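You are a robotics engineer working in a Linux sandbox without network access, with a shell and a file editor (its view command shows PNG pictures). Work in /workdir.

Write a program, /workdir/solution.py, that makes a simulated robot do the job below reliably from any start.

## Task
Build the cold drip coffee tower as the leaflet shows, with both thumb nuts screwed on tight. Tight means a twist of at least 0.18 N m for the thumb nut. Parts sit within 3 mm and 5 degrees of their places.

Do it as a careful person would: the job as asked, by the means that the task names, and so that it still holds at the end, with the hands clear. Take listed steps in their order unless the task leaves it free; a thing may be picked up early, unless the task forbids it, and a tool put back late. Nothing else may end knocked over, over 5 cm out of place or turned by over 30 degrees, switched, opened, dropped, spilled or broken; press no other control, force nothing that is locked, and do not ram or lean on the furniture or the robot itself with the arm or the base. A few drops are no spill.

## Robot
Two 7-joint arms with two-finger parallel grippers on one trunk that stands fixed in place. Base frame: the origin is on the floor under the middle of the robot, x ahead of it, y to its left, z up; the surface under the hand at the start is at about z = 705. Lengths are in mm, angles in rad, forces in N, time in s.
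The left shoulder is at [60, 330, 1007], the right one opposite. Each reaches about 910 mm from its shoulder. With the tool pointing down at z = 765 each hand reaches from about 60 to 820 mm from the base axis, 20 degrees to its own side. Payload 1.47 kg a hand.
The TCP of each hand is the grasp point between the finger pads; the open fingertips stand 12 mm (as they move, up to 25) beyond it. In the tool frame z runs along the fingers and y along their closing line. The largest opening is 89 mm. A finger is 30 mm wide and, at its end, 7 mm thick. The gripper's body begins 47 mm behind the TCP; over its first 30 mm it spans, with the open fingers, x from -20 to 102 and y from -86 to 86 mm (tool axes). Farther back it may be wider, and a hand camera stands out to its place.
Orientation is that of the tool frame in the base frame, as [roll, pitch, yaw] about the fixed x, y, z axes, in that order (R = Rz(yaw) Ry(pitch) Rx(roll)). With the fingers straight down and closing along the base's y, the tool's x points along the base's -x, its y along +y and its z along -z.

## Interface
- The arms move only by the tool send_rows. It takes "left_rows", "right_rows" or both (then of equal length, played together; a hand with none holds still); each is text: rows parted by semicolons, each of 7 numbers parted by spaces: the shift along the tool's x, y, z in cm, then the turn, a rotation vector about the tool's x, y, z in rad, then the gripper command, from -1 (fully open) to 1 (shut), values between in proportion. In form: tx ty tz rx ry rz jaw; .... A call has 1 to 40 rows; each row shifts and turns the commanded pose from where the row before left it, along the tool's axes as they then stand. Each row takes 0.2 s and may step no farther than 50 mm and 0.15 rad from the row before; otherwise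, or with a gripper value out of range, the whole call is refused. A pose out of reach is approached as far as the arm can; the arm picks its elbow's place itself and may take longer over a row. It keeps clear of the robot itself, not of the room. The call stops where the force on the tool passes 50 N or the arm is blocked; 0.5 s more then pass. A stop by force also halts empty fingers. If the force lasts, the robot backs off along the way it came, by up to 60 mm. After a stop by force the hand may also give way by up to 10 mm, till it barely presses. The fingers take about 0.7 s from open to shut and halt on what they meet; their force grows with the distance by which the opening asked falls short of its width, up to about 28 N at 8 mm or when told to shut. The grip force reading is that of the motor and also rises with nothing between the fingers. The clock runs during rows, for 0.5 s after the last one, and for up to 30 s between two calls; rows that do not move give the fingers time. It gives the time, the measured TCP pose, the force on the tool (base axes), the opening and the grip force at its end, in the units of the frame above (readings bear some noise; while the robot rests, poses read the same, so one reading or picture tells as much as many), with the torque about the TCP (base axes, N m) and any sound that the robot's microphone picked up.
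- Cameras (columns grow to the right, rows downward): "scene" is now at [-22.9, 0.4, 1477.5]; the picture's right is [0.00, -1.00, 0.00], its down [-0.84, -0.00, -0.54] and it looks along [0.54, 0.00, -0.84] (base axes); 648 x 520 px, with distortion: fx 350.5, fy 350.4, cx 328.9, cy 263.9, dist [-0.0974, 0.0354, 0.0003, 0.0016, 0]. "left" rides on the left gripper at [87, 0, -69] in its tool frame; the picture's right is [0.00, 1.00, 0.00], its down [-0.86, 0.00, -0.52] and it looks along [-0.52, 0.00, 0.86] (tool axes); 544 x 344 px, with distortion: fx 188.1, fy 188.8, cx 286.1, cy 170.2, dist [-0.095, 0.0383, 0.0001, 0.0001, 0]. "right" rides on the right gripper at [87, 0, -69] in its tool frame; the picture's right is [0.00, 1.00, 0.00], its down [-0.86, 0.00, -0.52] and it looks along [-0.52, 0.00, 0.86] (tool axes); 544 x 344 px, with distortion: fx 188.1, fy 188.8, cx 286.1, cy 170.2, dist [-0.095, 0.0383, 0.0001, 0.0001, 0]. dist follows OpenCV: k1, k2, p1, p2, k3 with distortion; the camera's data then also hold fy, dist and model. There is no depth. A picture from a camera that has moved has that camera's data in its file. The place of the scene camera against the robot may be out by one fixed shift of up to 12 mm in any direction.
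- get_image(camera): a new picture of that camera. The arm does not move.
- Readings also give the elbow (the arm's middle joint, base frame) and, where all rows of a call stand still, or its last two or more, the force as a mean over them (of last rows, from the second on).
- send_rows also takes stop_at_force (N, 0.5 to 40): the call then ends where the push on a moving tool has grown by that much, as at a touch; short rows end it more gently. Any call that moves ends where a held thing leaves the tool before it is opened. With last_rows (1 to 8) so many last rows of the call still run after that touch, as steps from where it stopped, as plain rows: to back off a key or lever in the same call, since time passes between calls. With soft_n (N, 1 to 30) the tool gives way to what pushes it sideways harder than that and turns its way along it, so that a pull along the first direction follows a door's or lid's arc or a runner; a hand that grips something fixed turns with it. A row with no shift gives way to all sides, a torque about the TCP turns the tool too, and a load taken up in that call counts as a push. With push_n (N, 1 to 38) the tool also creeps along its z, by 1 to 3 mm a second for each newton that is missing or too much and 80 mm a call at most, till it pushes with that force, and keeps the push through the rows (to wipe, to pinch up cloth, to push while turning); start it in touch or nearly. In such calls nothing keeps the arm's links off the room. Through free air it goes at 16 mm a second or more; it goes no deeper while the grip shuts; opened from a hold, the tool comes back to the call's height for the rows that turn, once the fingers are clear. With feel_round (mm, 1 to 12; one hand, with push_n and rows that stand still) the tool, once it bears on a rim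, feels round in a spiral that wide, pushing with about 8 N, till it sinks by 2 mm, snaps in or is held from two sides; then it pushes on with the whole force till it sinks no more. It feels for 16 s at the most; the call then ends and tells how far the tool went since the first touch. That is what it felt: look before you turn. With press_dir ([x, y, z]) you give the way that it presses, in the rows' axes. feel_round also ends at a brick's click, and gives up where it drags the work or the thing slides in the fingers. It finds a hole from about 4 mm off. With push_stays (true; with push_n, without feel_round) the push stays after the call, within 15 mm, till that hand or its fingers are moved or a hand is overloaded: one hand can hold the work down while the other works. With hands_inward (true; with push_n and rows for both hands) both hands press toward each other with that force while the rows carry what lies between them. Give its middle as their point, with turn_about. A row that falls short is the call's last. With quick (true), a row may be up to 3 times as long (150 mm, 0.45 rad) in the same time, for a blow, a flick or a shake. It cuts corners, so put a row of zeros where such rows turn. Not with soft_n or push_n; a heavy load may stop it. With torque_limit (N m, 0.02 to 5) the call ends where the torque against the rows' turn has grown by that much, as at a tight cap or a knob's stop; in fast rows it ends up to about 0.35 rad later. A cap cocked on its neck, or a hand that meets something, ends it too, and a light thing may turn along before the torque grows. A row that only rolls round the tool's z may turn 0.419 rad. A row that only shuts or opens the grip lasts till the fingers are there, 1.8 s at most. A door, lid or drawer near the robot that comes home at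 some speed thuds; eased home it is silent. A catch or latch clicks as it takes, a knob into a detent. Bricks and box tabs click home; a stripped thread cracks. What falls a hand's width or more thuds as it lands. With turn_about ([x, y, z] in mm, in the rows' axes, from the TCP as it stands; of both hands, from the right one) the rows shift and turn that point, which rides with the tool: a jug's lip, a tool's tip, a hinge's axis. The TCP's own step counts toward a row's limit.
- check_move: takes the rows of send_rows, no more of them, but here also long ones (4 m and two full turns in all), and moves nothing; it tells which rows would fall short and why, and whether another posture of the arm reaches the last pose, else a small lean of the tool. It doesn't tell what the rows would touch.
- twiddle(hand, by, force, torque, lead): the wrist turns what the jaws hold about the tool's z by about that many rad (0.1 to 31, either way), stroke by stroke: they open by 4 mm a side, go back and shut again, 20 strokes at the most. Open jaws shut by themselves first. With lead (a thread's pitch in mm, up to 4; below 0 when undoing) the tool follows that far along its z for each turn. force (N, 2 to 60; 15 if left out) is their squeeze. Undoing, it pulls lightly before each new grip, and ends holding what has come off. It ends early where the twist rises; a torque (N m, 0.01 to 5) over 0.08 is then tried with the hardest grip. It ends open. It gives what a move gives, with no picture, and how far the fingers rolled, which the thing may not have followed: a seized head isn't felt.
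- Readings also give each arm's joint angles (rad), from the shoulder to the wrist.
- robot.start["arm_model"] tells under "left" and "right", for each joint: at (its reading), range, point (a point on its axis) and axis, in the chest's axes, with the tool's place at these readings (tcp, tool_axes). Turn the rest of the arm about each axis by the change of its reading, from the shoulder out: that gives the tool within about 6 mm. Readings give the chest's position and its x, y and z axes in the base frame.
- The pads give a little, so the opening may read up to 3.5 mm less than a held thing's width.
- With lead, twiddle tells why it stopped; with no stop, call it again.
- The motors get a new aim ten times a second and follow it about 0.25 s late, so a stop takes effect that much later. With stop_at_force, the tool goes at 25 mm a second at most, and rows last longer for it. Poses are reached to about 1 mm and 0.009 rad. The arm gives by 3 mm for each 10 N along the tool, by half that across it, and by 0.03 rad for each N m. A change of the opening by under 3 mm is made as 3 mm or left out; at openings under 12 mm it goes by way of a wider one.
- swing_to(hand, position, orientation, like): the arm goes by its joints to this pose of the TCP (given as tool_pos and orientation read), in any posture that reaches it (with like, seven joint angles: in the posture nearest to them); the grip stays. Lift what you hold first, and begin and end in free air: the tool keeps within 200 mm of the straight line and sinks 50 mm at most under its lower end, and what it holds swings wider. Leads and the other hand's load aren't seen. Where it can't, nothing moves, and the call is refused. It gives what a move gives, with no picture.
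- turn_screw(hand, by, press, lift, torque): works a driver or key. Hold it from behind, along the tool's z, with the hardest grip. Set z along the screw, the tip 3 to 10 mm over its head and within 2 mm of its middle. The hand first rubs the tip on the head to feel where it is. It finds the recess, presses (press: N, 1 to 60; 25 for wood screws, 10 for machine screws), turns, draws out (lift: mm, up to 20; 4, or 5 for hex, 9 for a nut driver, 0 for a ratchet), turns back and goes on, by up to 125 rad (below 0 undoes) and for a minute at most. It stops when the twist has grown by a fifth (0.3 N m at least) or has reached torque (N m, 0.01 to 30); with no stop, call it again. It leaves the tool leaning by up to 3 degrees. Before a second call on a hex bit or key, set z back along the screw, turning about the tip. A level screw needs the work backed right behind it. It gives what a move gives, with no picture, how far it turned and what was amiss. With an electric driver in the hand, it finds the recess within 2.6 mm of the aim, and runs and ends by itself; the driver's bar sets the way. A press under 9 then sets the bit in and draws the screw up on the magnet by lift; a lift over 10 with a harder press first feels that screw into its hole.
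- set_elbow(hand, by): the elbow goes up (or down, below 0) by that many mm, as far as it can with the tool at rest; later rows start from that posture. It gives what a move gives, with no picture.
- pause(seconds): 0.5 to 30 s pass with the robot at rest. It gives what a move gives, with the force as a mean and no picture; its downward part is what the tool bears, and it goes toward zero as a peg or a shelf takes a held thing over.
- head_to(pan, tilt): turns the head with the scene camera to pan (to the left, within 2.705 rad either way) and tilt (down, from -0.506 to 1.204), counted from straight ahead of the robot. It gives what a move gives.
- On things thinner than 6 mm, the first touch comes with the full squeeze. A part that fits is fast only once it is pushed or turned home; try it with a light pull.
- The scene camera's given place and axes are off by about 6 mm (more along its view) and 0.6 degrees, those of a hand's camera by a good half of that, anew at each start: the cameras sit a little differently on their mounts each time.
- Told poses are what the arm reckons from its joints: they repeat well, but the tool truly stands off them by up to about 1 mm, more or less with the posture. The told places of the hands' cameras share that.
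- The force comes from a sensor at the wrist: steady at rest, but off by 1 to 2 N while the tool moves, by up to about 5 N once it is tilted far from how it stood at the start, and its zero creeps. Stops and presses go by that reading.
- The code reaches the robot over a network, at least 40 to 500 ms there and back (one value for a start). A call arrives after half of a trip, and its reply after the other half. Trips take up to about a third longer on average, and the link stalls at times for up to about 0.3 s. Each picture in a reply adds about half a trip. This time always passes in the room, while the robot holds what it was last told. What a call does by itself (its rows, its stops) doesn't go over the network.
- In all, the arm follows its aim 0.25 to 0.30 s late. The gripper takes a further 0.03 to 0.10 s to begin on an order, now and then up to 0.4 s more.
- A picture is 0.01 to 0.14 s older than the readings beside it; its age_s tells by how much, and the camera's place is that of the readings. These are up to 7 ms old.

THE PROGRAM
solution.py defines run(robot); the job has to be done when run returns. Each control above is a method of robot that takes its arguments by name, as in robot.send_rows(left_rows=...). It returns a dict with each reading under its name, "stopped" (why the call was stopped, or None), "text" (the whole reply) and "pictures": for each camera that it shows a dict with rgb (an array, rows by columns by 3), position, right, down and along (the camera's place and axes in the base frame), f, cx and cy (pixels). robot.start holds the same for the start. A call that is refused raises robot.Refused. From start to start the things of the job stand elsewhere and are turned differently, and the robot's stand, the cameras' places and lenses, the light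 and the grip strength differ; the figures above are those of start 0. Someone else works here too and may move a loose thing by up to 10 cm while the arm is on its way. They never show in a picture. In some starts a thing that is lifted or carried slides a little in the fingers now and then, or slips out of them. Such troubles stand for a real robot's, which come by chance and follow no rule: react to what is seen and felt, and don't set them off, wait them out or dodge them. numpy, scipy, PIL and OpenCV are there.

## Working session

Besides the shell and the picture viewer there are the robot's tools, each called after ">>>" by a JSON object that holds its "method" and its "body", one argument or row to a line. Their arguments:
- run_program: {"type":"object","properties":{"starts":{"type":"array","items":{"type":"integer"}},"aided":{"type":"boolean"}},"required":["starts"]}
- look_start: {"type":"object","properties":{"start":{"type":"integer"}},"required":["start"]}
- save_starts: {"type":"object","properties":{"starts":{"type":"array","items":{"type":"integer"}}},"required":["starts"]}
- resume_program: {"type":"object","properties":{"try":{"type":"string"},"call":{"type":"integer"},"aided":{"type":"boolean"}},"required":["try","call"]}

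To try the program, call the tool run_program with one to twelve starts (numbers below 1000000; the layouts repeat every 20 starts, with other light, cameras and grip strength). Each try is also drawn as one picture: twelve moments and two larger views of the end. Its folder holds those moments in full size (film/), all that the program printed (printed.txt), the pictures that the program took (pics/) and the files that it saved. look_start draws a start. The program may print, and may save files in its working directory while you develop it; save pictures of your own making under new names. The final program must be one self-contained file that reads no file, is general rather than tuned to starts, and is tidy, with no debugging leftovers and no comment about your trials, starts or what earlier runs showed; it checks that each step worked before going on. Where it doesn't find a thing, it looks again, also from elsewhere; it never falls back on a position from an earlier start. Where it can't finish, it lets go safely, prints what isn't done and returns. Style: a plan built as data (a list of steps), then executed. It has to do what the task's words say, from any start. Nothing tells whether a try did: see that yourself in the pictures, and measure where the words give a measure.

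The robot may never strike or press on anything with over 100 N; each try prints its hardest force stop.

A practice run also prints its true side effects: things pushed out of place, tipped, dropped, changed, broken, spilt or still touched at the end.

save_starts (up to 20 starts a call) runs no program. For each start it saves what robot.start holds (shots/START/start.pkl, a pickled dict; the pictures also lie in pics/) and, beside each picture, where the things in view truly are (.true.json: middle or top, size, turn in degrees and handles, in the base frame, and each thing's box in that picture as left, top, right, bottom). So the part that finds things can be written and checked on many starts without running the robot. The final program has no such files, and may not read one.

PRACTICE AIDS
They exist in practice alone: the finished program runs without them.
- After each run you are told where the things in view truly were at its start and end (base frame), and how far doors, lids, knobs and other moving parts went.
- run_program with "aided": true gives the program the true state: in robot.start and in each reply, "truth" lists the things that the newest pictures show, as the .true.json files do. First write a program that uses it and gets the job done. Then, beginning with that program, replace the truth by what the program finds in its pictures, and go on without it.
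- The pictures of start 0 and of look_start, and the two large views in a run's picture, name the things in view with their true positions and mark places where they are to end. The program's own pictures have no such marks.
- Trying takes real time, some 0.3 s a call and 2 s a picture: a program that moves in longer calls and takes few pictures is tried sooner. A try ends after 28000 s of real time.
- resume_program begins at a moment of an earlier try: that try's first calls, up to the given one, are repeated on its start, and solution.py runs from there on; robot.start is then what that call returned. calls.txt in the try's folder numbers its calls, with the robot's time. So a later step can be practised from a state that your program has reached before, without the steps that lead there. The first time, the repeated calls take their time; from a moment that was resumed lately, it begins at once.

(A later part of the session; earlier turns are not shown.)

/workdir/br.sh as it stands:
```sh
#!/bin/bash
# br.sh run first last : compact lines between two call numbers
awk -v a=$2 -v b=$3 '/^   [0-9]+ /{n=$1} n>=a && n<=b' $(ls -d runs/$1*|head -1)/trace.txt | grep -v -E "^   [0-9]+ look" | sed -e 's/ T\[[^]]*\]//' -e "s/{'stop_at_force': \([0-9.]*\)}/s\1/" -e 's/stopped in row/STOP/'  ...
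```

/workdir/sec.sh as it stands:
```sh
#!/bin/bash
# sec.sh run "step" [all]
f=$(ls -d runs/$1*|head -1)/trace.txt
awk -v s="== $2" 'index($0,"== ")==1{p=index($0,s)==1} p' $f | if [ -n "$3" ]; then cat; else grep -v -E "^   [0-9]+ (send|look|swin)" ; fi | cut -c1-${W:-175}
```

```bash
cd /workdir; W=170 ./br.sh 042_start216 160 192; echo; W=170 ./br.sh 042_start215 130 175
```

```text
 160 send r [448.1 -7.2 865.2] F[ 0.4 0.3 -0.7] gap 24.0 j6 0.9 el 1274 s3 
 lined up, off [-0.1 0.1 0. ]
 161 send r [449. -7.7 846.2] F[ 1.6 -0.2 0.1] gap 24.0 j6 0.8 el 1269 s7 STOP 24 (right hand): the force on the tool changed by as much as 
 lowered to -2.0 for -5.0 STOP
 162 send r [449.1 -7.7 846.2] F[ 0.5 0.3 -0.2] gap 34.1 j6 0.8 el 1269 
 163 send r [448.8 -7.2 891.4] F[ 0.5 0.2 -0.1] gap 34.1 j6 0.9 el 1279 
 164 send r [448.8 -7.2 891.3] F[ 0.6 0.2 -0.3] gap 88.9 j6 0.9 el 1279 
 placed [448.3 -9.8 715. ] y93.0 t[0.2 0.2] off [ 0. -0.8 -0.5] [0.52] true None
== cup shelf at call 165
 pick cup shelf left grip 0 [ 256.8 -245.1 712.5] y-81.3 t[-14. 0.1] tilt 14
 166 send r [448.4 -7.5 914.7] F[ 0.4 0.2 -0.3] gap 88.4 j6 1.0 el 1284 
 167 send r [ 380.4 -477.9 1089.9] F[0. 0.2 0.2] gap 88.4 j6 1.3 el 1283 
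 168 swin r [ 380.2 -478.9 1089.9] F[ 0.3 -0.2 -0.3] gap 88.4 j6 1.3 el 1284 
 169 send l [ 238.3 -289.4 848.1] F[ 0.2 -0.2 0.4] gap 88.9 j6 1.2 el 1181 
 SHORT row 16 (row 16: the arm would meet the other arm; short by 16.0 mm and 0.035 rad)
 PRINT cup shelf: the left arm stopped on its way: it fell short
 pick cup shelf left grip 0 [ 256.8 -245.1 712.5] y-81.3 t[-14. 0.1] tilt 14
 170 send l [ 237.5 -290.2 869.6] F[-0.4 -0.2 0. ] gap 88.9 j6 1.2 el 1187 
 171 send l [ 236.9 -293.5 863.4] F[-0.3 0. 0.3] gap 88.9 j6 1.2 el 1183 
 SHORT row 1 (row 1: the arm would meet the other arm; short by 23.0 mm and 0.017 rad)
 PRINT cup shelf: the left arm stopped on its way: it fell short
 pick cup shelf left grip 0 [ 256.8 -245.1 712.5] y-81.3 t[-14. 0.1] tilt 14
 172 send l [ 236.9 -293.4 863.4] F[0.1 0. 0.5] gap 88.9 j6 1.2 el 1183 
 SHORT row 1 (row 1: the arm would meet the other arm; short by 24.0 mm and 0.017 rad)
 PRINT cup shelf: the left arm stopped on its way: it fell short
 pick cup shelf left grip 0 [ 256.8 -245.1 712.5] y-81.3 t[-14. 0.1] tilt 14
 173 send l [ 236.9 -293.4 863.4] F[ 0.2 -0.1 0.6] gap 88.9 j6 1.2 el 1183 
 SHORT row 1 (row 1: the arm would meet the other arm; short by 24.0 mm and 0.017 rad)
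 PRINT cup shelf: the left arm stopped on its way: it fell short
 pick cup shelf left grip 0 [ 256.8 -245.1 712.5] y-81.3 t[-14. 0.1] tilt 14
 174 send l [ 236.9 -293.4 863.4] F[0. 0.1 0.5] gap 88.9 j6 1.2 el 1183 
 SHORT row 1 (row 1: the arm would meet the other arm; short by 24.0 mm and 0.017 rad)
 PRINT cup shelf: the left arm stopped on its way: it fell short
 pick cup shelf left grip 0 [ 256.8 -245.1 712.5] y-81.3 t[-14. 0.1] tilt 14
 175 send l [ 236.9 -293.4 863.4] F[0.1 0.1 0.4] gap 88.9 j6 1.2 el 1183 
 SHORT row 1 (row 1: the arm would meet the other arm; short by 24.0 mm and 0.017 rad)
 PRINT cup shelf: the left arm stopped on its way: it fell short
 pick cup shelf left grip 0 [ 256.8 -245.1 712.5] y-81.3 t[-14. 0.1] tilt 14
 176 send l [ 236.8 -293.4 863.4] F[0.1 0.1 0.5] gap 88.9 j6 1.2 el 1183 
 SHORT row 1 (row 1: the arm would meet the other arm; short by 24.0 mm and 0.017 rad)
 PRINT cup shelf: the left arm stopped on its way: it fell short
 pick cup shelf left grip 0 [ 256.8 -245.1 712.5] y-81.3 t[-14. 0.1] tilt 14
 177 send l [ 236.9 -293.4 863.4] F[0.1 0.1 0.5] gap 88.9 j6 1.2 el 1183 
 SHORT row 1 (row 1: the arm would meet the other arm; short by 24.0 mm and 0.017 rad)
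 PRINT cup shelf: the left arm stopped on its way: it fell short
 pick cup shelf left grip 0 [ 256.8 -245.1 712.5] y-81.3 t[-14. 0.1] tilt 14
 178 send l [ 236.9 -293.4 863.4] F[0.2 0. 0.4] gap 88.9 j6 1.2 el 1183 
 SHORT row 1 (row 1: the arm would meet the other arm; short by 24.0 mm and 0.017 rad)
 PRINT cup shelf: the left arm stopped on its way: it fell short
 pick cup shelf left grip 0 [ 256.8 -245.1 712.5] y-81.3 t[-14. 0.1] tilt 14
 179 send l [ 236.9 -293.4 863.4] F[0.2 0. 0.6] gap 88.9 j6 1.2 el 1183 
 SHORT row 1 (row 1: the arm would meet the other arm; short by 24.0 mm and 0.017 rad)
 PRINT cup shelf: the left arm stopped on its way: it fell short
 PRINT Stopped: cup shelf: no success in 10 attempts. Not in place: cup shelf, grounds cup, sieve disc, cup lid, first short post, second short post, flask shelf, first t
 180 send l [ 237.1 -293.2 899.7] F[ 0. -0.1 0.5] gap 88.9 j6 1.3 el 1193 
 181 swin l [ 379.9 321.8 1089.7] F[ 0. -0.1 0.2] gap 88.9 j6 1.3 el 1267 
 182 swin l [ 380.3 321.4 1089.8] F[ 0.1 -0.2 0.4] gap 88.9 j6 1.3 el 1268 

 placed [559.6 -54.6 715. ] y78.5 t[0.1 0. ] off [ 0.4 -0.2 -0.3] [0.38] true None
== second long post at call 130
 pick second long post right grip 0 [ 663.9 -248. 709.5] y6.1 t[-0.2 -0. ] tilt 0
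 131 send r [558.8 -51.7 914.9] F[0.2 0. 0.1] gap 88.8 j6 1.1 el 1258 
 132 send r [ 662.7 -248.1 983.3] F[ 0.2 -0.1 0.4] gap 88.8 j6 1.3 el 1243 
 133 send r [ 662.2 -247.7 983.1] F[ 0. -0.1 0.3] gap 39.6 j6 1.3 el 1243 
 stays True [0.41] 0.07
 track second long post moved [-0.1 0.1 -0. ] [ 663.8 -247.9 709.5] y6.4 t[-0.1 -0. ] true None
 135 send r [ 662.3 -247.9 912.5] F[0.3 0.2 0.5] gap 39.6 j6 1.1 el 1237 s6 
 stays True [0.44] 0.22
 track second long post moved [-0.1 -0.1 0. ] [ 663.7 -248. 709.5] y6.0 t[-0.1 -0. ] true None
 137 send r [ 662.6 -247.8 842.3] F[0.4 0.2 0.4] gap 39.6 j6 1.0 el 1221 s6 
 track second long post moved [-0. -0. 0.] [ 663.6 -248. 709.6] y5.6 t[-0.2 -0.1] true None
 139 send r [ 662.7 -247.8 842.5] F[0.4 0.2 0.5] gap 24.1 j6 1.0 el 1221 
 141 send r [ 663. -247.8 867.2] F[ 0.3 0. -0.4] gap 24.1 j6 1.0 el 1228 
 142 send r [ 661.7 -247.5 1035.1] F[ 0.3 0.2 -0.2] gap 24.1 j6 1.4 el 1244 
 143 send r [ 588.8 71.6 1035.5] F[0.2 0. 0.1] gap 24.1 j6 1.8 el 1134 
 SHORT row 10 (row 10: the arm is stretched; short by 12.0 mm and 0.035 rad)
 PRINT second long post: the right arm stopped on its way: it fell short
 144 send r [ 587.9 71.9 1034.5] F[ 0.1 0. -0.3] gap 24.1 j6 1.8 el 1139 
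 SHORT row 1 (row 1: the arm is stretched; short by 11.0 mm and 0.035 rad)
 PRINT second long post: the right arm stopped on its way: it fell short
 set_down [ 663.5 -248.2 709.5] y6.2 t[-0.3 -0.1]
 145 send r [ 588. 71.9 1034.2] F[ 0.2 0.3 -0.3] gap 24.1 j6 1.8 el 1143 
 146 send r [ 663. -248.3 1034.4] F[ 0.2 0.3 -0.3] gap 24.1 j6 1.5 el 1240 
 147 send r [ 662.7 -247.1 917.3] F[ 0.2 0.3 -0.3] gap 24.1 j6 1.1 el 1237 
 held d is [ 663.7 -246.6 784.8] y6.3 t[-0.5 -0.4] 0.63 0.63 true None
 149 send r [ 663. -247.7 912.2] F[ 0.4 0.3 -0.1] gap 24.1 j6 1.1 el 1236 
 150 send r [ 663.3 -247.6 852.7] F[0.4 0. 0. ] gap 24.1 j6 1.0 el 1223 s3 
 151 send r [ 663.6 -247.6 842.5] F[0.2 0.2 0.5] gap 24.1 j6 1.0 el 1220 s3 STOP 10 (right hand): the force on the tool changed by as much as 
 lowered to 0.5 for -8 STOP
 152 send r [ 663.6 -247.6 842.4] F[0.3 0.1 0.3] gap 34.0 j6 1.0 el 1220 
 153 send r [ 663.4 -247.6 887.7] F[0.4 0.3 0.1] gap 34.0 j6 1.1 el 1232 
 pick second long post right grip 1 [ 664.2 -248. 709.5] y6.2 t[-0.3 -0.1] tilt 0
 154 send r [ 663.4 -247.6 929.8] F[0.4 0.2 0.2] gap 34.0 j6 1.2 el 1239 
 155 send r [ 660.1 -249.1 981.1] F[0.3 0.3 0.1] gap 34.0 j6 0.9 el 1277 
 156 send r [ 659.9 -249.1 981. ] F[0.3 0.3 0.1] gap 40.0 j6 0.9 el 1277 
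 stays True [0.36] 0.12
 track second long post moved [ 0.3 -0.6 -0. ] [ 664.6 -248.5 709.5] y6.5 t[-0.1 0.1] true None
 158 send r [ 660.9 -248.8 913.5] F[0.2 0.1 0. ] gap 40.0 j6 0.7 el 1267 s6 
 stays True [0.36] 0.34
 track second long post moved [ 0.1 0.2 -0. ] [ 664.7 -248.4 709.4] y5.8 t[-0. -0.] true None
 160 send r [ 662.1 -249.2 841.8] F[0.2 0. 0.3] gap 40.0 j6 0.5 el 1248 s6 
 track second long post moved [-0.5 -0.2 0. ] [ 664.2 -248.6 709.4] y6.1 t[ 0.1 -0. ] true None
 162 send r [ 662.1 -249.3 841.8] F[ 0.3 -0.1 0.3] gap 24.1 j6 0.5 el 1248 
 164 send r [ 661.3 -249.4 866.6] F[ 0.2 0.3 -0.5] gap 24.1 j6 0.6 el 1256 
 165 send r [ 661.7 -248.8 1035.8] F[ 0.4 0.1 -0.4] gap 24.1 j6 1.0 el 1280 
 166 send r [ 587.9 80.9 1034.3] F[ 0.5 0. -0.3] gap 24.1 j6 1.2 el 1231 
 167 send r [588.4 80.4 905.4] F[ 0.4 0.1 -0.2] gap 24.1 j6 0.9 el 1221 
 held d is [590.1 81.3 772.9] y77.6 t[-0.1 0.1] 0.57 0.57 true None
 seat d [-0. -0.3 0.1] [588.9 82.1 715. ] y77.8 t[0. 0.] 
 169 send r [587.5 81.4 905.4] F[ 0.4 0.1 -0.1] gap 24.1 j6 0.9 el 1221 
 170 send r [587.6 81. 881.7] F[ 0.4 0.2 -0.2] gap 24.1 j6 0.8 el 1216 s6 
 held d is [589. 82.4 749.4] y77.6 t[-0.1 0.1] 0.47 0.48 true None
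 seat d [-0. 0.1 0.2] [588.9 82.2 715.2] y77.8 t[0. 0.] 
 172 send r [588.4 80.2 882.2] F[ 0.4 0.1 -0.3] gap 24.1 j6 0.8 el 1215 
 173 send r [588.4 80.2 869.5] F[ 0.2 0.2 -0.2] gap 24.1 j6 0.8 el 1211 s6 
 held d is [588.9 82.7 737.1] y78.1 t[ 0.3 -0.4] 0.43 0.47 true None
 seat d [0. 0.1 0.2] [588.9 82.3 715.4] y77.7 t[0. 0.] 
 175 send r [587.5 80.6 863.7] F[0.3 0.3 0. ] gap 24.1 j6 0.8 el 1210 s3 
```

```bash
cd /workdir; W=150 ./sec.sh 034_start136 "cup shelf" all | sed -e 's/ T\[[^]]*\]//' | grep -v look | head -22; grep -h "pick cup shelf" runs/03[34]*/trace.txt runs/04*/trace.txt | awk '{print $4,$7,$8,$9,$10,$11,$12,$13,$14,$15,$16}' | sort -k3 -n | cut -c1-70 | head -40; grep -n "def reaches" -A12 src_034/f_bench.py; cat tmp/p1.py
```

```text
== cup shelf at call 161
  pick cup shelf left grip 0 [ 259.3 -244.9  711.5] y-81.6 t[-14.4   0. ] tilt 15
   162 send r [447.8  -4.7 914.8] F[-0.2  0.4  0.1] gap 88.9 j6 1.0 el 1284   
   163 send r [ 379.4 -476.  1089.3] F[-0.2  0.2  0. ] gap 88.9 j6 1.3 el 1283   
   164 swin r [ 380.1 -475.8 1090.5] F[-0.1  0.1 -0.1] gap 88.9 j6 1.3 el 1283   
   165 send l [ 239.1 -288.8  847.5] F[0.4 0.1 0.1] gap 88.9 j6 1.2 el 1181   
   166 send l [ 238.8 -288.8  847.6] F[0.4 0.1 0.2] gap 47.6 j6 1.2 el 1181   
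  stays True [0.5] 0.52
  track cup shelf moved [-1.   0.1 -1.5] [ 258.3 -244.8  710. ] y-81.8 t[-13.9  -0.1] true [-0.8  0.8  1.1] 13
   168 send l [ 250.9 -301.4  773.7] F[0.6 0.3 0.3] gap 47.6 j6 1.1 el 1141 {'stop_at_force': 6}  
  stays True [0.47] 0.46
  track cup shelf moved [-0.1  0.2 -0.2] [ 258.2 -244.6  709.8] y-81.7 t[-13.8   0.1] true [-0.8  0.6  1.3] 13
   170 send l [ 258.8 -300.2  736.2] F[0.6 0.1 0.4] gap 47.6 j6 1.0 el 1123 {'stop_at_force': 6}  
  track cup shelf moved [-0.   0.2 -0.2] [ 258.2 -244.4  709.7] y-81.8 t[-13.5   0.1] true [-0.7  0.4  1.5] 13
   172 send l [ 258.9 -300.3  736.4] F[0.4 0.2 0.4] gap 32.0 j6 1.0 el 1123   
   174 send l [ 259.6 -300.3  761.9] F[ 0.4  0.2 -0.1] gap 32.0 j6 1.1 el 1133   
   175 send l [ 259.3 -300.3  914.9] F[ 0.4  0.1 -0.1] gap 32.0 j6 1.3 el 1185   
   176 send l [ 456.1 -133.   949.7] F[ 0.8  0.2 -0.1] gap 32.0 j6 1.3 el 1219   
  held d [0. 0. 0.] [0. 0. 0.] is [453.7 -76.2 923.5] y-87.4 t[0.  0.1] 0.59 0.6  true [0.3 0.2 1.5] 1
  seat d [-0.3 -0.  -0.2] [453.  -76.2 853.6] y92.3 t[0. 0.] ['[ 456.1 -146.3  714.5] y3.5 t[-0.1 -0.1]', '[450.1  -6.3 714.8] y91.9 t[0.  0.1]']
   178 send l [ 455.1 -132.7  949.5] F[ 0.6  0.1 -0.1] gap 32.0 j6 1.3 el 1219   
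   179 send l [ 455.4 -132.6  926.1] F[0.7 0.3 0.1] gap 32.0 j6 1.3 el 1216   
left [471.6 16.5 858.2] y-95.7 t[0.6 3.7] tilt 4  
left [ 243.3 -294.3 714.9] y-57.5 t[-7.3 1.8] tilt 8 
left [ 243.5 -293.9 716.4] y-57.3 t[-7.8 1.5] tilt 8 
left [ 256.8 -245.1 712.5] y-81.3 t[-14. 0.1] tilt 14 
left [ 256.8 -245.1 712.5] y-81.3 t[-14. 0.1] tilt 14 
left [ 256.8 -245.1 712.5] y-81.3 t[-14. 0.1] tilt 14 
left [ 256.8 -245.1 712.5] y-81.3 t[-14. 0.1] tilt 14 
left [ 256.8 -245.1 712.5] y-81.3 t[-14. 0.1] tilt 14 
left [ 256.8 -245.1 712.5] y-81.3 t[-14. 0.1] tilt 14 
left [ 256.8 -245.1 712.5] y-81.3 t[-14. 0.1] tilt 14 
left [ 256.8 -245.1 712.5] y-81.3 t[-14. 0.1] tilt 14 
left [ 256.8 -245.1 712.5] y-81.3 t[-14. 0.1] tilt 14 
left [ 256.8 -245.1 712.5] y-81.3 t[-14. 0.1] tilt 14 
left [ 259.3 -244.9 711.5] y-81.6 t[-14.4 0. ] tilt 15
right [ 277.8 -230.6 714. ] y94.5 t[-1.6 6. ] tilt
right [ 278.3 -229.7 713.3] y94.2 t[-1.7 5.9] tilt 6 
right [ 278.7 -148.5 704.7] y94.7 t[-4.1 -0.3] tilt 4 
left [ 310.2 -239.7 714.6] y-62.6 t[-10.5 0.6] tilt 11 
left [ 310.2 -240.7 715.8] y-62.5 t[-10.7 0.5] tilt 11 
left [ 311.4 -240.3 714.5] y-62.7 t[-10.6 0.3] tilt 11 
right [ 322.5 -145.3 714.9] y79.4 t[-2.1 6.1] tilt 6 
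right [ 322.6 -147.1 716.1] y79.4 t[-2.7 6.2] tilt 7 
right [ 324.4 -331.3 705.5] y-88.4 t[-2. 1.7] tilt 3 
right [ 346.5 -366.2 715.8] y82.3 t[-7.6 -2.2] tilt 8 
right [ 346.8 -366. 714.9] y82.5 t[-7.7 -1.9] tilt 8 
right [ 347.7 -366.8 715.2] y82.4 t[-7.6 -1.9] tilt 8 
right [ 350.4 -198. 717.6] y91.3 t[-1.2 -0.1] tilt 1 
right [ 351. -196.7 717.3] y91.2 t[-0.5 -0.1] tilt 0 
right [ 352.6 -393.3 712.2] y-87.1 t[-11.8 -0.8] tilt 12 
right [ 354.2 -392.6 712.3] y-87.1 t[-12.2 -0.5] tilt 12 
right [ 354.2 -393. 711.9] y-87.0 t[-11.7 -0.5] tilt 12 
right [ 360.9 -393.6 717.6] y51.1 t[-11.6 1.5] tilt 12 
right [ 361.4 -393.8 716.8] y51.0 t[-11.1 1.2] tilt 11 
right [ 362.2 -227.2 716.4] y82.7 t[-1. -0.3] tilt 1 
right [ 363. -226.6 717.4] y82.7 t[-0.9 -0.2] tilt 1 
right [ 363.6 -285. 715.6] y59.6 t[0. 0.4] tilt 0 
right [ 363.7 -227. 717.7] y82.8 t[-1.9 0.4] tilt 2 
right [ 364.4 -285.9 716.1] y59.8 t[-0.3 0.9] tilt 1 
right [ 389. -182. 704.] y98.8 t[-0.7 0.2] tilt 1 
right [ 389.4 -181.6 706.6] y99.0 t[-1.6 0.1] tilt 2 
119:    def reaches(self, arm, tool, but):
120-        """Whether the arm gets to this pose with its wrist and forearm clear of the table and the parts."""
121-        angles = arm.posture(tool)
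122-        if angles is None:
123-            return False
124-        elbow, wrist, _, flange = arm.forward(angles)[2][3:]
125-        spine = np.vstack([np.linspace(elbow, wrist, 6), flange, tool.place(UP * -190)])
126-        return spine[:, 2].min() > TABLE + 85 and all(
127-            part.kind.shape.distance(part.pose.local(spine)).min() > 65 for part in self.known(but))
128-
129-    # ---- the first survey
130-
131-    def spot_base(self):
exec(open('/workdir/dv.py').read())
class Fk:
    def __init__(s,n): s.start=pickle.load(open(f'shots/{n}/start.pkl','rb'))
def layout(n):
    b=Builder(Fk(n))
    for k,p in pickle.load(open(f'tmp/lay{n}.pkl','rb')).items(): b.parts[k].pose=b.parts[k].stood=Pose(*p)
    return b
def put(b,step):
    p=b.parts[step.name]; p.pose=b.seat_of(step); p.placed=True
if __name__=='__main__':
  for n in map(int,sys.argv[1:]):
    b=layout(n); out=[]; t0=time.time()
    for step in PLAN:
        p=b.parts[step.name]; c=b.choose_for(step,p.pose)
        if c:
            arm,g,tk=c; cost,pt=b.stance(arm,p,g,b.seat_of(step),step.depth+45)
            room=min(b.clearance((tk@g.tool).moved(UP*u),g.width+14,[p]) for u in (0,25,50,80))
            out.append(f'{arm.side[0]}{p.kind.grips.index(g)}:{tk.yaw/DEG:.0f}>{pt.yaw/DEG:.0f}'+(f'[{room:.0f}]' if room<10 else ''))
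        else: out.append(step.name+' NONE')
        put(b,step)
    print(n,f'{time.time()-t0:.0f}s',' '.join(out))
```

```bash
cd /workdir; grep -h "SHORT" runs/0[234]*/trace.txt | sed -e 's/.*row [0-9]*: //' -e 's/;.*//' | sort | uniq -c; for f in runs/03[3-8]*/trace.txt runs/04*/trace.txt; do grep -B1 "SHORT" $f | grep -v "^--" | paste - - | awk -v f=$(echo $f | cut -d/ -f2) '{print f, $0}' | sed -e 's/F\[.*gap/gap/' -e 's/SHORT row [0-9]* (row [0-9]*: the arm//' -e 's/  */ /g' | head -4; done | cut -c1-150
```

```text
      7 the arm is stretched
     42 the arm would meet the other arm
      3 the arm would meet the robot's body
036_start143 568 send r [551.2 215.2 945.7] gap 68.7 j6 1.0 el 1178 	 would meet the other arm; short by 6.0 mm and 0.122 rad)
036_start143 574 send r [475.8 147.3 945.1] gap 68.7 j6 0.9 el 1253 	 would meet the other arm; short by 7.0 mm and 0.0 rad)
036_start143 715 send r [ 612. -545.4 848.9] gap 40.1 j6 2.0 el 1049 	 is stretched; short by 20.0 mm and 0.0 rad)
036_start143 717 send r [ 610.2 -543.9 860.6] gap 40.1 j6 2.0 el 1052 	 is stretched; short by 25.0 mm and 0.0 rad)
040_start103 718 send l [ 373.7 -118.4 1107.1] gap 15.8 j6 2.2 el 1179 	 is stretched; short by 33.0 mm and 0.14 rad)
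040_start118 76 send l [336. 196.8 883.8] gap 88.8 j6 0.3 el 1242 	 would meet the robot's body; short by 23.0 mm and 0.0 rad)
041_start203 702 send l [ 461.1 -202.1 1141. ] gap 88.8 j6 1.7 el 1170 	 is stretched; short by 11.0 mm and 0.0 rad)
041_start205 256 send l [312.9 161.3 884.4] gap 88.3 j6 0.3 el 1234 	 would meet the robot's body; short by 22.0 mm and 0.0 rad)
042_start215 143 send r [ 588.8 71.6 1035.5] gap 24.1 j6 1.8 el 1134 	 is stretched; short by 12.0 mm and 0.035 rad)
042_start215 144 send r [ 587.9 71.9 1034.5] gap 24.1 j6 1.8 el 1139 	 is stretched; short by 11.0 mm and 0.035 rad)
042_start216 169 send l [ 238.3 -289.4 848.1] gap 88.9 j6 1.2 el 1181 	 would meet the other arm; short by 16.0 mm and 0.035 rad)
042_start216 171 send l [ 236.9 -293.5 863.4] gap 88.9 j6 1.2 el 1183 	 would meet the other arm; short by 23.0 mm and 0.017 rad)
042_start216 172 send l [ 236.9 -293.4 863.4] gap 88.9 j6 1.2 el 1183 	 would meet the other arm; short by 24.0 mm and 0.017 rad)
042_start216 173 send l [ 236.9 -293.4 863.4] gap 88.9 j6 1.2 el 1183 	 would meet the other arm; short by 24.0 mm and 0.017 rad)
042_start218 77 send l [337.4 195. 884.8] gap 88.8 j6 0.3 el 1242 	 would meet the robot's body; short by 22.0 mm and 0.0 rad)
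```

```bash
cd /workdir && ls && wc -l src/*.py && cat src/f_bench.py
```

```text
br.sh
build.py
dev
dev_motion.py
dv.py
ed.py
lib.py
mont.py
pics
runs
sec.sh
shots
solution.py
src
src_024
src_034
src_041
src_042
start0
tmp
  231 src/a_geom.py
   97 src/b_parts.py
  166 src/c_vision.py
  137 src/d_search.py
  159 src/e_arm.py
  311 src/f_bench.py
  413 src/g_job.py
 1514 total


# ---------------------------------------------------------------- the bench

FOUND = 0.22        # the score from which a fit counts
ASKEW = 0.15        # how far a part may lean where it has fallen
STILL = [.3, .3, .15, .003, .003, .005]     # how far the fit of a part that has stayed put may stray
SAME_HEIGHT = [1, 1, .1, 1, 1, 1]           # narrows a fit's slack, since one view hardly tells the height
# Views of the base for calibration: heading, pitch (degrees), and the TCP from the base's foot (ahead, outward, up).
BASE_VIEWS = [(0, 25, (-50, 30, 250)), (0, 0, (-70, 100, 200)), (-80, 0, (-30, 30, 200)), (0, 0, (-60, 0, 300)),
              (0, 10, (-10, -70, 200)), (80, 0, (-20, 10, 210)), (0, 20, (-20, 0, 150))]
# Views of the parts on either side, likewise, and those for a second search.
SIDE_VIEWS = [(0, 25, (-50, 210, 245)), (0, 25, (-70, 400, 255)), (0, 25, (-140, 300, 270))]
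MORE_VIEWS = [(0, 10, (-120, 100, 300)), (0, 10, (-100, 330, 300)), (0, 30, (-20, 300, 330))]


def slack_of(lean):
    """How far the fit of a loose part may stray, if it may lean so far."""
    return np.array([8, 8, 1.5 + 15 * lean, lean, lean, .2])


@dataclass(eq=False)
class Part:
    name: str
    kind: Kind
    pose: Pose = None
    views: list = field(default_factory=list)       # the latest views of it at this place
    placed: bool = False
    failed: list = field(default_factory=list)      # the arms and grips that did not do with it
    misfits: int = 0                                # how often it did not go into its place
    missed: np.ndarray = None                       # where it was lost from sight
    stood: Pose = None                              # where it was laid out

    def lose(self):
        self.missed, self.pose, self.views, self.placed = self.middle, None, [], False

    @property
    def middle(self):
        return self.pose.place(self.kind.shape.middle)

    @property
    def top(self):
        return self.pose.place(self.kind.shape.points)[:, 2].max()

    @property
    def slack(self):
        return slack_of(self.kind.lean if self.pose.tilt < 3 * DEG else ASKEW)


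class Bench:
    """The arms, the parts and what is known of where they are."""

    def __init__(self, robot, parts):
        self.robot, self.arms = robot, [Arm(robot, "left"), Arm(robot, "right")]
        self.base = Part("tower base", BASE, placed=True)
        self.parts = {part.name: part for part in (self.base, *parts)}
        self.active = None

    def known(self, but=()):
        return [part for part in self.parts.values() if part.pose and part not in but]

    def look(self, arm):
        view = arm.look()
        if arm.holds:
            arm.holds.pose = arm.pose @ arm.held
        view.masks += [(part.kind.shape, part.pose) for part in self.known()]
        return view

    # ---- getting about

    def home(self, arm):
        middle = self.base.pose.p[1] if self.base.pose else 0.0
        return Pose([380, middle + arm.outward * 400, 1090], tool_axes(0, 10 * DEG))

    def use(self, arm):
        """Sends the other arm out of the way."""
        if self.active not in (arm, None):
            self.travel(self.active, self.home(self.active))
            self.active.swing(self.home(self.active))
        self.active = arm

    def passes(self, arm, tool):
        """Whether the hand and its load, at this pose, are well above all that stands near."""
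        points = tool.place(hand_shape(round(arm.gap), True).points)
        if arm.holds:
            points = np.vstack([points, (tool @ arm.held).place(arm.holds.kind.shape.points)])
        return points[:, 2].min() > TABLE + 70 and not any(
            (norm((points - part.middle)[points[:, 2] < part.top + 20, :2]) < part.kind.shape.reach + 50).any()
            for part in self.known([arm.holds]))

    def travel(self, arm, goal):
        """Takes the hand to the goal: joint by joint where straight moves may not lead there, else straight."""
        turns = norm(turn_of(goal.R @ arm.pose.R.T)) > 30 * DEG
        if arm.cramped or turns and (awkward(arm.pose) or awkward(goal)):
            arm.cramped = False
            with suppress(self.robot.Refused, OutOfReach):
                return self.cross(arm, goal, swings=True)
        self.cross(arm, goal, swings=False)

    def cross(self, arm, goal, swings):
        """Up, across above all that stands near the way, and down."""
        start = arm.pose
        for height in np.arange(TABLE, TABLE + 620, 15):
            up, over = (end.at_height(max(end.p[2], height)) for end in (start, goal))
            if self.passes(arm, up) and self.passes(arm, over):
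                way = [pose.moved(UP * -30) for pose in arm.arc(up, over, 16)] if swings else line(up, over, 16)
                if way and all(self.passes(arm, pose) for pose in way[1:-1]):
                    break
        else:
            raise OutOfReach(f"the {arm.side} arm finds no free way")
        if height > start.p[2]:
            try:
                arm.go(up)
            except OutOfReach:
                arm.go(up.moved(60 * unit(self.home(arm).at_height(height).p - up.p)))
        if swings:
            arm.swing(over)
        else:
            arm.go(over)
        if height > goal.p[2]:
            arm.go(goal, 30)

    def visit(self, arm, station):
        """Goes to a place to look from: higher where the tower is in the way, and no farther than the arm gets."""
        while not self.passes(arm, station):
            station = station.moved(UP * 15)
        with suppress(OutOfReach):
            self.travel(arm, station)

    def clearance(self, tool, gap, but):
        """The room between the hand and the parts."""
        hand = hand_shape(round(gap), True)
        corners, room = tool.place(hand.points), 100.0
        for part in self.known(but):
            if norm(part.middle - tool.place(hand.middle)) < hand.reach + part.kind.shape.reach + 20:
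                room = min(room, part.kind.shape.distance(part.pose.local(corners)).min(),
                           hand.distance(tool.local(part.pose.place(part.kind.shape.points))).min())
        return room

    def reaches(self, arm, tool, but):
        """Whether the arm gets to this pose with its wrist and forearm clear of the table and the parts."""
        angles = arm.posture(tool)
        if angles is None:
            return False
        elbow, wrist, _, flange = arm.forward(angles)[2][3:]
        spine = np.vstack([np.linspace(elbow, wrist, 6), flange, tool.place(UP * -190)])
        passing = np.maximum(wrist - arm.shoulder, [-np.inf, -np.inf, 0])      # the wrist's way up, by the shoulder
        return norm(passing) > FOLDED and spine[:, 2].min() > TABLE + 85 and all(
            part.kind.shape.distance(part.pose.local(spine)).min() > 65 for part in self.known(but))

    # ---- the first survey

    def spot_base(self):
        for head in (None, (0.0, 1.0), (0.3, 0.85), (-0.3, 0.85)):
            if head:
                self.robot.head_to(pan=head[0], tilt=head[1])
            view = View(self.robot.get_image(camera="scene")["pictures"]["scene"])
            fits = candidates(BASE, [view], (500, 0, TABLE + 5), (230, 320), [10, 10, 8, .01, .01, .1], count=6)
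            if fits and fits[0].score > 0.3:
                return upright((*fits[0].pose.p[:2], TABLE), fits[0].pose.yaw)
        raise Trouble("the tower base is not to be seen")

    def views_from(self, arm, stations):
        self.use(arm)
        views = []
        for heading, pitch, (ahead, outward, up) in stations:
            place = self.base.pose.p + [ahead, outward * arm.outward, up]
            place[0] = max(place[0], 300)
            self.visit(arm, Pose(place, tool_axes(heading * DEG, pitch * DEG)))
            views.append(arm.look())
        return views

    def survey(self):
        """Calibrates both hand cameras on the base and finds all parts."""
        self.use(None)
        for arm in self.arms:
            arm.swing(self.home(arm))
        self.base.pose = self.spot_base()
        view_sets = [self.views_from(arm, BASE_VIEWS + SIDE_VIEWS) for arm in self.arms]
        pose, mounts, share = calibrate_on(self.base.pose, [views[:len(BASE_VIEWS)] for views in view_sets])
        if share < 0.85:
            raise Setback("the pictures of the base do not agree")
        self.base.pose = pose
        top = np.array([(x, y, 24) for x in (-88, -55, 55, 88) for y in (-45, -25, 25, 45)])
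        for arm, views, arm.mount in zip(self.arms, view_sets, mounts):
            for view in views:
                view.camera = view.told @ arm.mount
            greys = [view.colours(view.project(pose.place(top)))[view.sees(top, BASE.shape, pose)] for view in views]
            arm.grey = np.median(np.vstack(greys), 0)
            for view in views:
                view.grey = arm.grey
        self.identify([(views[len(BASE_VIEWS):], self.side_of(arm), 280) for arm, views in zip(self.arms, view_sets)])
        if len(self.known()) < len(self.parts):
            self.scan(MORE_VIEWS)

    def side_of(self, arm):
        return 460, self.base.pose.p[1] + arm.outward * 270

    def scan(self, stations, fallen=False):
        self.identify([(self.views_from(arm, stations), self.side_of(arm), 280) for arm in self.arms], fallen)

    def free(self, part, pose):
        """Whether the part may be at this pose: near the table, and not where another one is."""
        points = pose.place(part.kind.shape.core)
        return (-6 < pose.place(part.kind.shape.points)[:, 2].min() - self.base.pose.p[2] < 28 and
                all((other.kind.shape.distance(other.pose.local(points)) < 0).mean() < 0.15
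                    and norm(other.middle - pose.place(part.kind.shape.middle)) > 20 for other in self.known([part])))

    def search(self, part, views, middle, half, count, fallen=False):
        """Fits of the part about a place, the best first. One that has fallen may lie anyhow."""
        kind, fits = part.kind, []
        floor = self.base.pose.p[2] + (10 if kind.period == np.pi else 4)
        for tip in kind.tips if fallen else (0,):
            slack = slack_of(ASKEW if tip else kind.lean)
            fits += candidates(kind, views, (*middle[:2], floor), (half, half), slack, count, tip)
        fits = sorted((fit for fit in fits if self.free(part, fit.pose)), key=lambda fit: -fit.score)
        for index, fit in enumerate(fits[:4]):
            if fit.score > 0.1 and (fallen or kind.lean >= ASKEW):
                level = fit.pose.tilt < 3 * DEG and kind.lean < ASKEW
                askew = leaning(kind, views, fit, slack_of(ASKEW)) if level and kind.shape.height > 100 else fit
                askew = polished(kind, views, askew, slack_of(ASKEW))
                gain = (1.15 if askew.pose.tilt > 3 * DEG else 1.3) if level else 0
                if askew.score > gain * fit.score and askew.pose.tilt < 130 * DEG:
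                    fits[index] = askew
        for fit in fits if fallen else ():
            fit.score *= min(1.0, 1.6 * fit.count / max(other.count + 1 for other in fits))     # mostly hidden
            if fit.pose.tilt > 45 * DEG:        # the long edges of a lying part suit any rim
                fit.score *= min(1.0, 1.2 * fit.crosswise)
        return sorted(fits, key=lambda fit: -fit.score)

    def identify(self, regions, fallen=False):
        """Gives each missing part the best fit of its kind that no other part has taken.
        A region is a list of views, its middle and half its width."""
        missing = [part for part in self.parts.values() if not part.pose]
        offers = [(fit, kind, views) for views, middle, half in regions
                  for kind, part in {part.kind: part for part in missing}.items()
                  for fit in self.search(part, views, middle, half, 4, fallen)]
        for fit, kind, views in sorted(offers, key=lambda offer: -offer[0].score):
            part = next((part for part in missing if part.kind is kind and not part.pose), None)
            if part and fit.score > FOUND + 0.05 and self.free(part, fit.pose):
                part.pose, part.views = fit.pose, list(views)
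                part.stood = part.stood if fallen else fit.pose
        for views, _, _ in regions:
            for view in views:
                view.masks[1:] = [(part.kind.shape, part.pose) for part in self.known()]

    # ---- keeping track

    def stays(self, part, view):
        """Whether the view shows a loose part where it was, and nothing more like it nearby."""
        fit = judged(part.kind, [view], part.pose, part.slack * SAME_HEIGHT)
        aside = np.cross(fit.pose.place(part.kind.shape.middle) - part.middle, unit(part.middle - view.camera.p))
        return fit.score > 0.15 and norm(aside) < 6.5 and not any(
            norm(other.pose.p - fit.pose.p) > 6 and other.score > max(1.2 * fit.score, FOUND)
            and other.count > fit.count / 2 for other in self.search(part, [view], part.middle, 115, 2))

    @staticmethod
    def shows_bore(part, view):
        """Whether the end of a nut that is taken for its closed top has a dark middle."""
        spots = [np.zeros(3), *(8 * turn(UP * way)[0] for way in range(6))]
        face = part.pose.place(UP * part.kind.shape.height + spots)
        middle, *ring = view.colours(view.project(face))[:, 0]
        return unit(view.camera.p - face[0]) @ part.pose.R[:, 2] > 0.5 and middle < 0.6 * np.median(ring)

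    def track(self, part, view):
        """Sets a loose part's pose right by one more view."""
        part.views = part.views[-4:] + [view]
        part.pose = refine(part.kind.shape, part.views, part.pose, part.slack * SAME_HEIGHT).pose

    def look_round(self, arm, place):
        """Views of a place from three sides."""
        height, views = max(place[2] + 130, TABLE + 240), []
        arm.move(arm.pose.at_height(max(arm.pose.p[2], height)))
        for ahead, aside in ((-30, 70), (-30, -70), (-110, 0)):
            self.visit(arm, Pose([max(place[0] + ahead, 300), place[1] + aside, height], tool_axes(0, 20 * DEG)))
            views.append(self.look(arm))
        return views

    def find_again(self, part):
        """Looks for a part, and the neighbours that it may have upset, where it was lost; then all over the table."""
        if part.missed is not None:
            arm, near = self.active, np.r_[part.missed[:2], TABLE]
            arm.open_to(max(arm.gap, arm.grip.width + 16))
            views = self.look_round(arm, near)
            doubted = {other: other.pose for other in self.known()
                       if not other.placed and norm((other.middle - near)[:2]) < 150
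                       and judged(other.kind, views, other.pose, other.slack).score < FOUND}
            for other in doubted:
                other.pose = None
            self.identify([(views, near, 200)], fallen=True)
            for other, pose in doubted.items():
                other.pose = other.pose or pose
        for stations in (SIDE_VIEWS, MORE_VIEWS):
            if not part.pose:
                self.scan(stations, fallen=True)
        if not part.pose:
            raise Trouble(f"the {part.name} is not to be found")

    def base_stays(self, arm, view):
        """Whether the tower stands where it stood, as far as the view tells. If not, the arm looks round for it."""
        fit = refine(BASE.shape, [view], self.base.pose, STILL)
        if fit.score > 0.4 or fit.count < 80:
            return True
        old, views = self.base.pose, self.look_round(arm, self.base.middle)
        fits = candidates(BASE, views, old.p, (130, 130), [8, 8, .3, .002, .002, .15], count=2)
        if fits and fits[0].score > 1.3 * judged(BASE, views, old, STILL).score:
            moved = upright(fits[0].pose.p, old.yaw + wrap(fits[0].pose.yaw - old.yaw, np.pi)) @ old.inverse()
            for part in self.known():
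                if part.placed:
                    part.pose, part.views = moved @ part.pose, []
        return False
```

```bash
cd /workdir && cat src/e_arm.py
```

```text
# ---------------------------------------------------------------- arms

CAMERA = Pose([86.7, 0, -68.8], turn([-0.4258, -0.425, 1.5285]))       # a hand's camera in its tool frame
WIDEST = 89.0                   # the fingers' opening
FOLDED, STRETCHED = 200, 635    # how near to the shoulder and how far from it the wrist is taken


def line(start, goal, count):
    """Poses from start to goal. A wide turn goes by way of the hand's middle position, never round the back."""
    middle = start.R if norm(turn_of(goal.R @ start.R.T)) < 90 * DEG else tool_axes(0)
    first, last = turn_of(start.R @ middle.T), turn_of(goal.R @ middle.T)
    return [Pose(start.p + share * (goal.p - start.p), turn(first + share * (last - first)) @ middle)
            for share in np.linspace(0, 1, count + 1)]


def backed_off(tool, by):
    """The pose from which the open fingers come down past what they are to grip."""
    return tool.moved(by * unit(UP - tool.R[2, 1] * tool.R[:, 1]))


def awkward(tool):
    """Whether the hand lies flat or faces backward, so that straight moves may not lead there."""
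    return tool.tilt < 135 * DEG or abs(tool.yaw) > 125 * DEG


class Arm:
    def __init__(self, robot, side):
        self.robot, self.side, self.reply = robot, side, robot.start
        self.model = {key: np.array(value, float) for key, value in robot.start["arm_model"][side].items()}
        self.chest = Pose(robot.start["chest position"], np.transpose(robot.start["chest axes"]))
        self.shoulder = self.chest.place(self.model["point"][0])
        self.outward = np.sign(self.shoulder[1])
        self.mount, self.grey = Pose(), (85, 85, 85)        # the camera's true seat and its view of the base's grey
        self.bias = np.zeros(3)                             # the tool's place by its camera, less its reading
        self.opening = WIDEST
        self.cramped = False                                # whether its last move fell short
        self.holds, self.held = None, Pose()                # the part in the fingers and its pose in the tool frame
        self.grip, self.origin = None, None                 # how and where it was gripped,
        self.first_held, self.outline = None, None          # and its pose and its edges as they showed then

    def read(self, name):
        return np.array(self.reply[f"{self.side}_{name}"], float)

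    @property
    def pose(self):
        return Pose(self.read("tool_pos") + self.bias, Rotation.from_euler("xyz", self.read("orientation")).as_matrix())

    @property
    def gap(self):
        return float(self.read("finger_gap"))

    @property
    def force(self):
        return self.read("wrist_force")

    def forward(self, angles):
        """The tool's pose, and each joint's axis and point."""
        frame, axes, points = self.chest, [], []
        for axis, point, angle in zip(self.model["axis"], self.model["point"], angles - self.model["at"]):
            axes.append(frame.R @ axis)
            points.append(frame.place(point))
            spin = turn(axis * angle)
            frame = frame @ Pose(point - spin @ point, spin)
        return frame @ Pose(self.model["tcp"], self.model["tool_axes"].T), np.array(axes), np.array(points)

    def solve(self, pose, angles):
        """The joint angles near the given ones that reach the pose, or None."""
        middle = self.model["range"].mean(1)
        for _ in range(30):
            tool, axes, points = self.forward(angles)
            miss = np.r_[pose.p - tool.p, 300 * turn_of(pose.R @ tool.R.T)]
            if norm(miss) < 0.5:
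                return angles
            slopes = np.vstack([np.cross(axes, tool.p - points).T, 300 * axes.T])
            change = slopes.T @ np.linalg.solve(slopes @ slopes.T + 100 * np.eye(6), miss)
            angles = middle + wrap(angles + change / max(1, np.abs(change).max() / 0.3) - middle)
        return None

    def posture(self, pose):
        """Joint angles that reach the pose with ease, the elbow up and the wrist not bent back; or None."""
        way, (low, high) = pose.p - 240 * pose.R[:, 2] - self.shoulder, self.model["range"].T
        facing = np.arctan2(way[1], way[0]) * self.model["axis"][0][2]
        for swivel, twist in product((0, 0.8, -0.8), (0, 2, -2)) if norm(way) < 720 else ():
            angles = self.solve(pose, np.array([facing - swivel, 0.2, swivel, 1.8, twist, 1.2, 0]))
            if angles is not None and np.minimum(angles - low, high - angles).min() > 0.15 and angles[5] > -0.2:
                if FOLDED < norm(self.forward(angles)[2][4] - self.shoulder) < STRETCHED:
                    return angles
        return None

    def arc(self, start, goal, count):
        """The poses that a swing passes, or none where an end is out of reach."""
        first, last = self.solve(start, self.read("joint angles")), self.posture(goal)
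        if first is None or last is None:
            return []
        return [self.forward(angles)[0] for angles in np.linspace(first, last, count + 1)]

    def take(self, reply):
        self.reply = reply
        if self.holds and (self.gap < self.grip.width - 5 or "left the tool" in (reply["stopped"] or "")):
            part, self.holds = self.holds, None
            part.pose = self.pose @ self.held
            part.lose()
            raise Setback(f"the {part.name} slipped out of the fingers")
        return reply["stopped"]

    def send(self, rows, **options):
        jaw = 1 - 2 * self.opening / WIDEST
        text = ";".join(" ".join(f"{value:.5f}" for value in (*row, jaw)) for row in rows)
        return self.take(self.robot.send_rows(**{f"{self.side}_rows": text}, **options))

    def move(self, goal, step=45.0, **options):
        """Goes straight to the goal in rows of `step` mm. Tells why it stopped short, if it did."""
        start = self.pose
        ends = line(start, goal, 8)
        angle = sum(norm(turn_of(a.R.T @ b.R)) for a, b in zip(ends, ends[1:]))
        poses = line(start, goal, int(max(norm(goal.p - start.p) / step, angle / 0.13)) + 1)
        rows = [np.r_[a.local(b.p) / 10, turn_of(a.R.T @ b.R)] for a, b in zip(poses, poses[1:])]
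        rows.append(np.zeros(6))
        for first in range(0, len(rows), 40):
            stopped = self.send(rows[first:first + 40], **options)
            if stopped:
                return stopped
        self.cramped = norm(self.pose.p - goal.p) > 8 or norm(turn_of(self.pose.R @ goal.R.T)) > 0.1
        return "it fell short" if self.cramped else None

    def go(self, goal, step=45.0):
        """A move through what should be free air."""
        self.cramped = False
        stopped = self.move(goal, step)
        if stopped:
            raise (OutOfReach if self.cramped else Setback)(f"the {self.side} arm stopped on its way: {stopped}")

    def shift(self, by, step=45.0, **options):
        return self.move(self.pose.moved(by), step, **options)

    def roll(self, by, step, **options):
        """Turns the hand about its own axis, clockwise. Tells whether the twist rose to its limit."""
        count = int(abs(by) / step) + 1
        return "torque" in (self.send([np.r_[np.zeros(5), by / count]] * count + [np.zeros(6)], **options) or "")

    def open_to(self, opening):
        self.opening = float(np.clip(opening, 0, WIDEST))
        self.send([np.zeros(6)] * 2)

    def swing(self, goal):
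        """Goes to the goal joint by joint, into the posture with the elbow up."""
        orientation = Rotation.from_matrix(goal.R).as_euler("xyz").tolist()
        stopped = self.take(self.robot.swing_to(hand=self.side, position=goal.p.tolist(), orientation=orientation,
                                                like=self.posture(goal).tolist()))
        if stopped:
            raise Setback(f"the {self.side} arm stopped on its way: {stopped}")

    def look(self):
        view = View(self.robot.get_image(camera=self.side)["pictures"][self.side], self.mount, self.grey)
        self.bias = (view.told @ CAMERA.inverse()).p - self.read("tool_pos")
        view.masks.append((hand_shape(round(self.gap)), self.pose))
        return view
```

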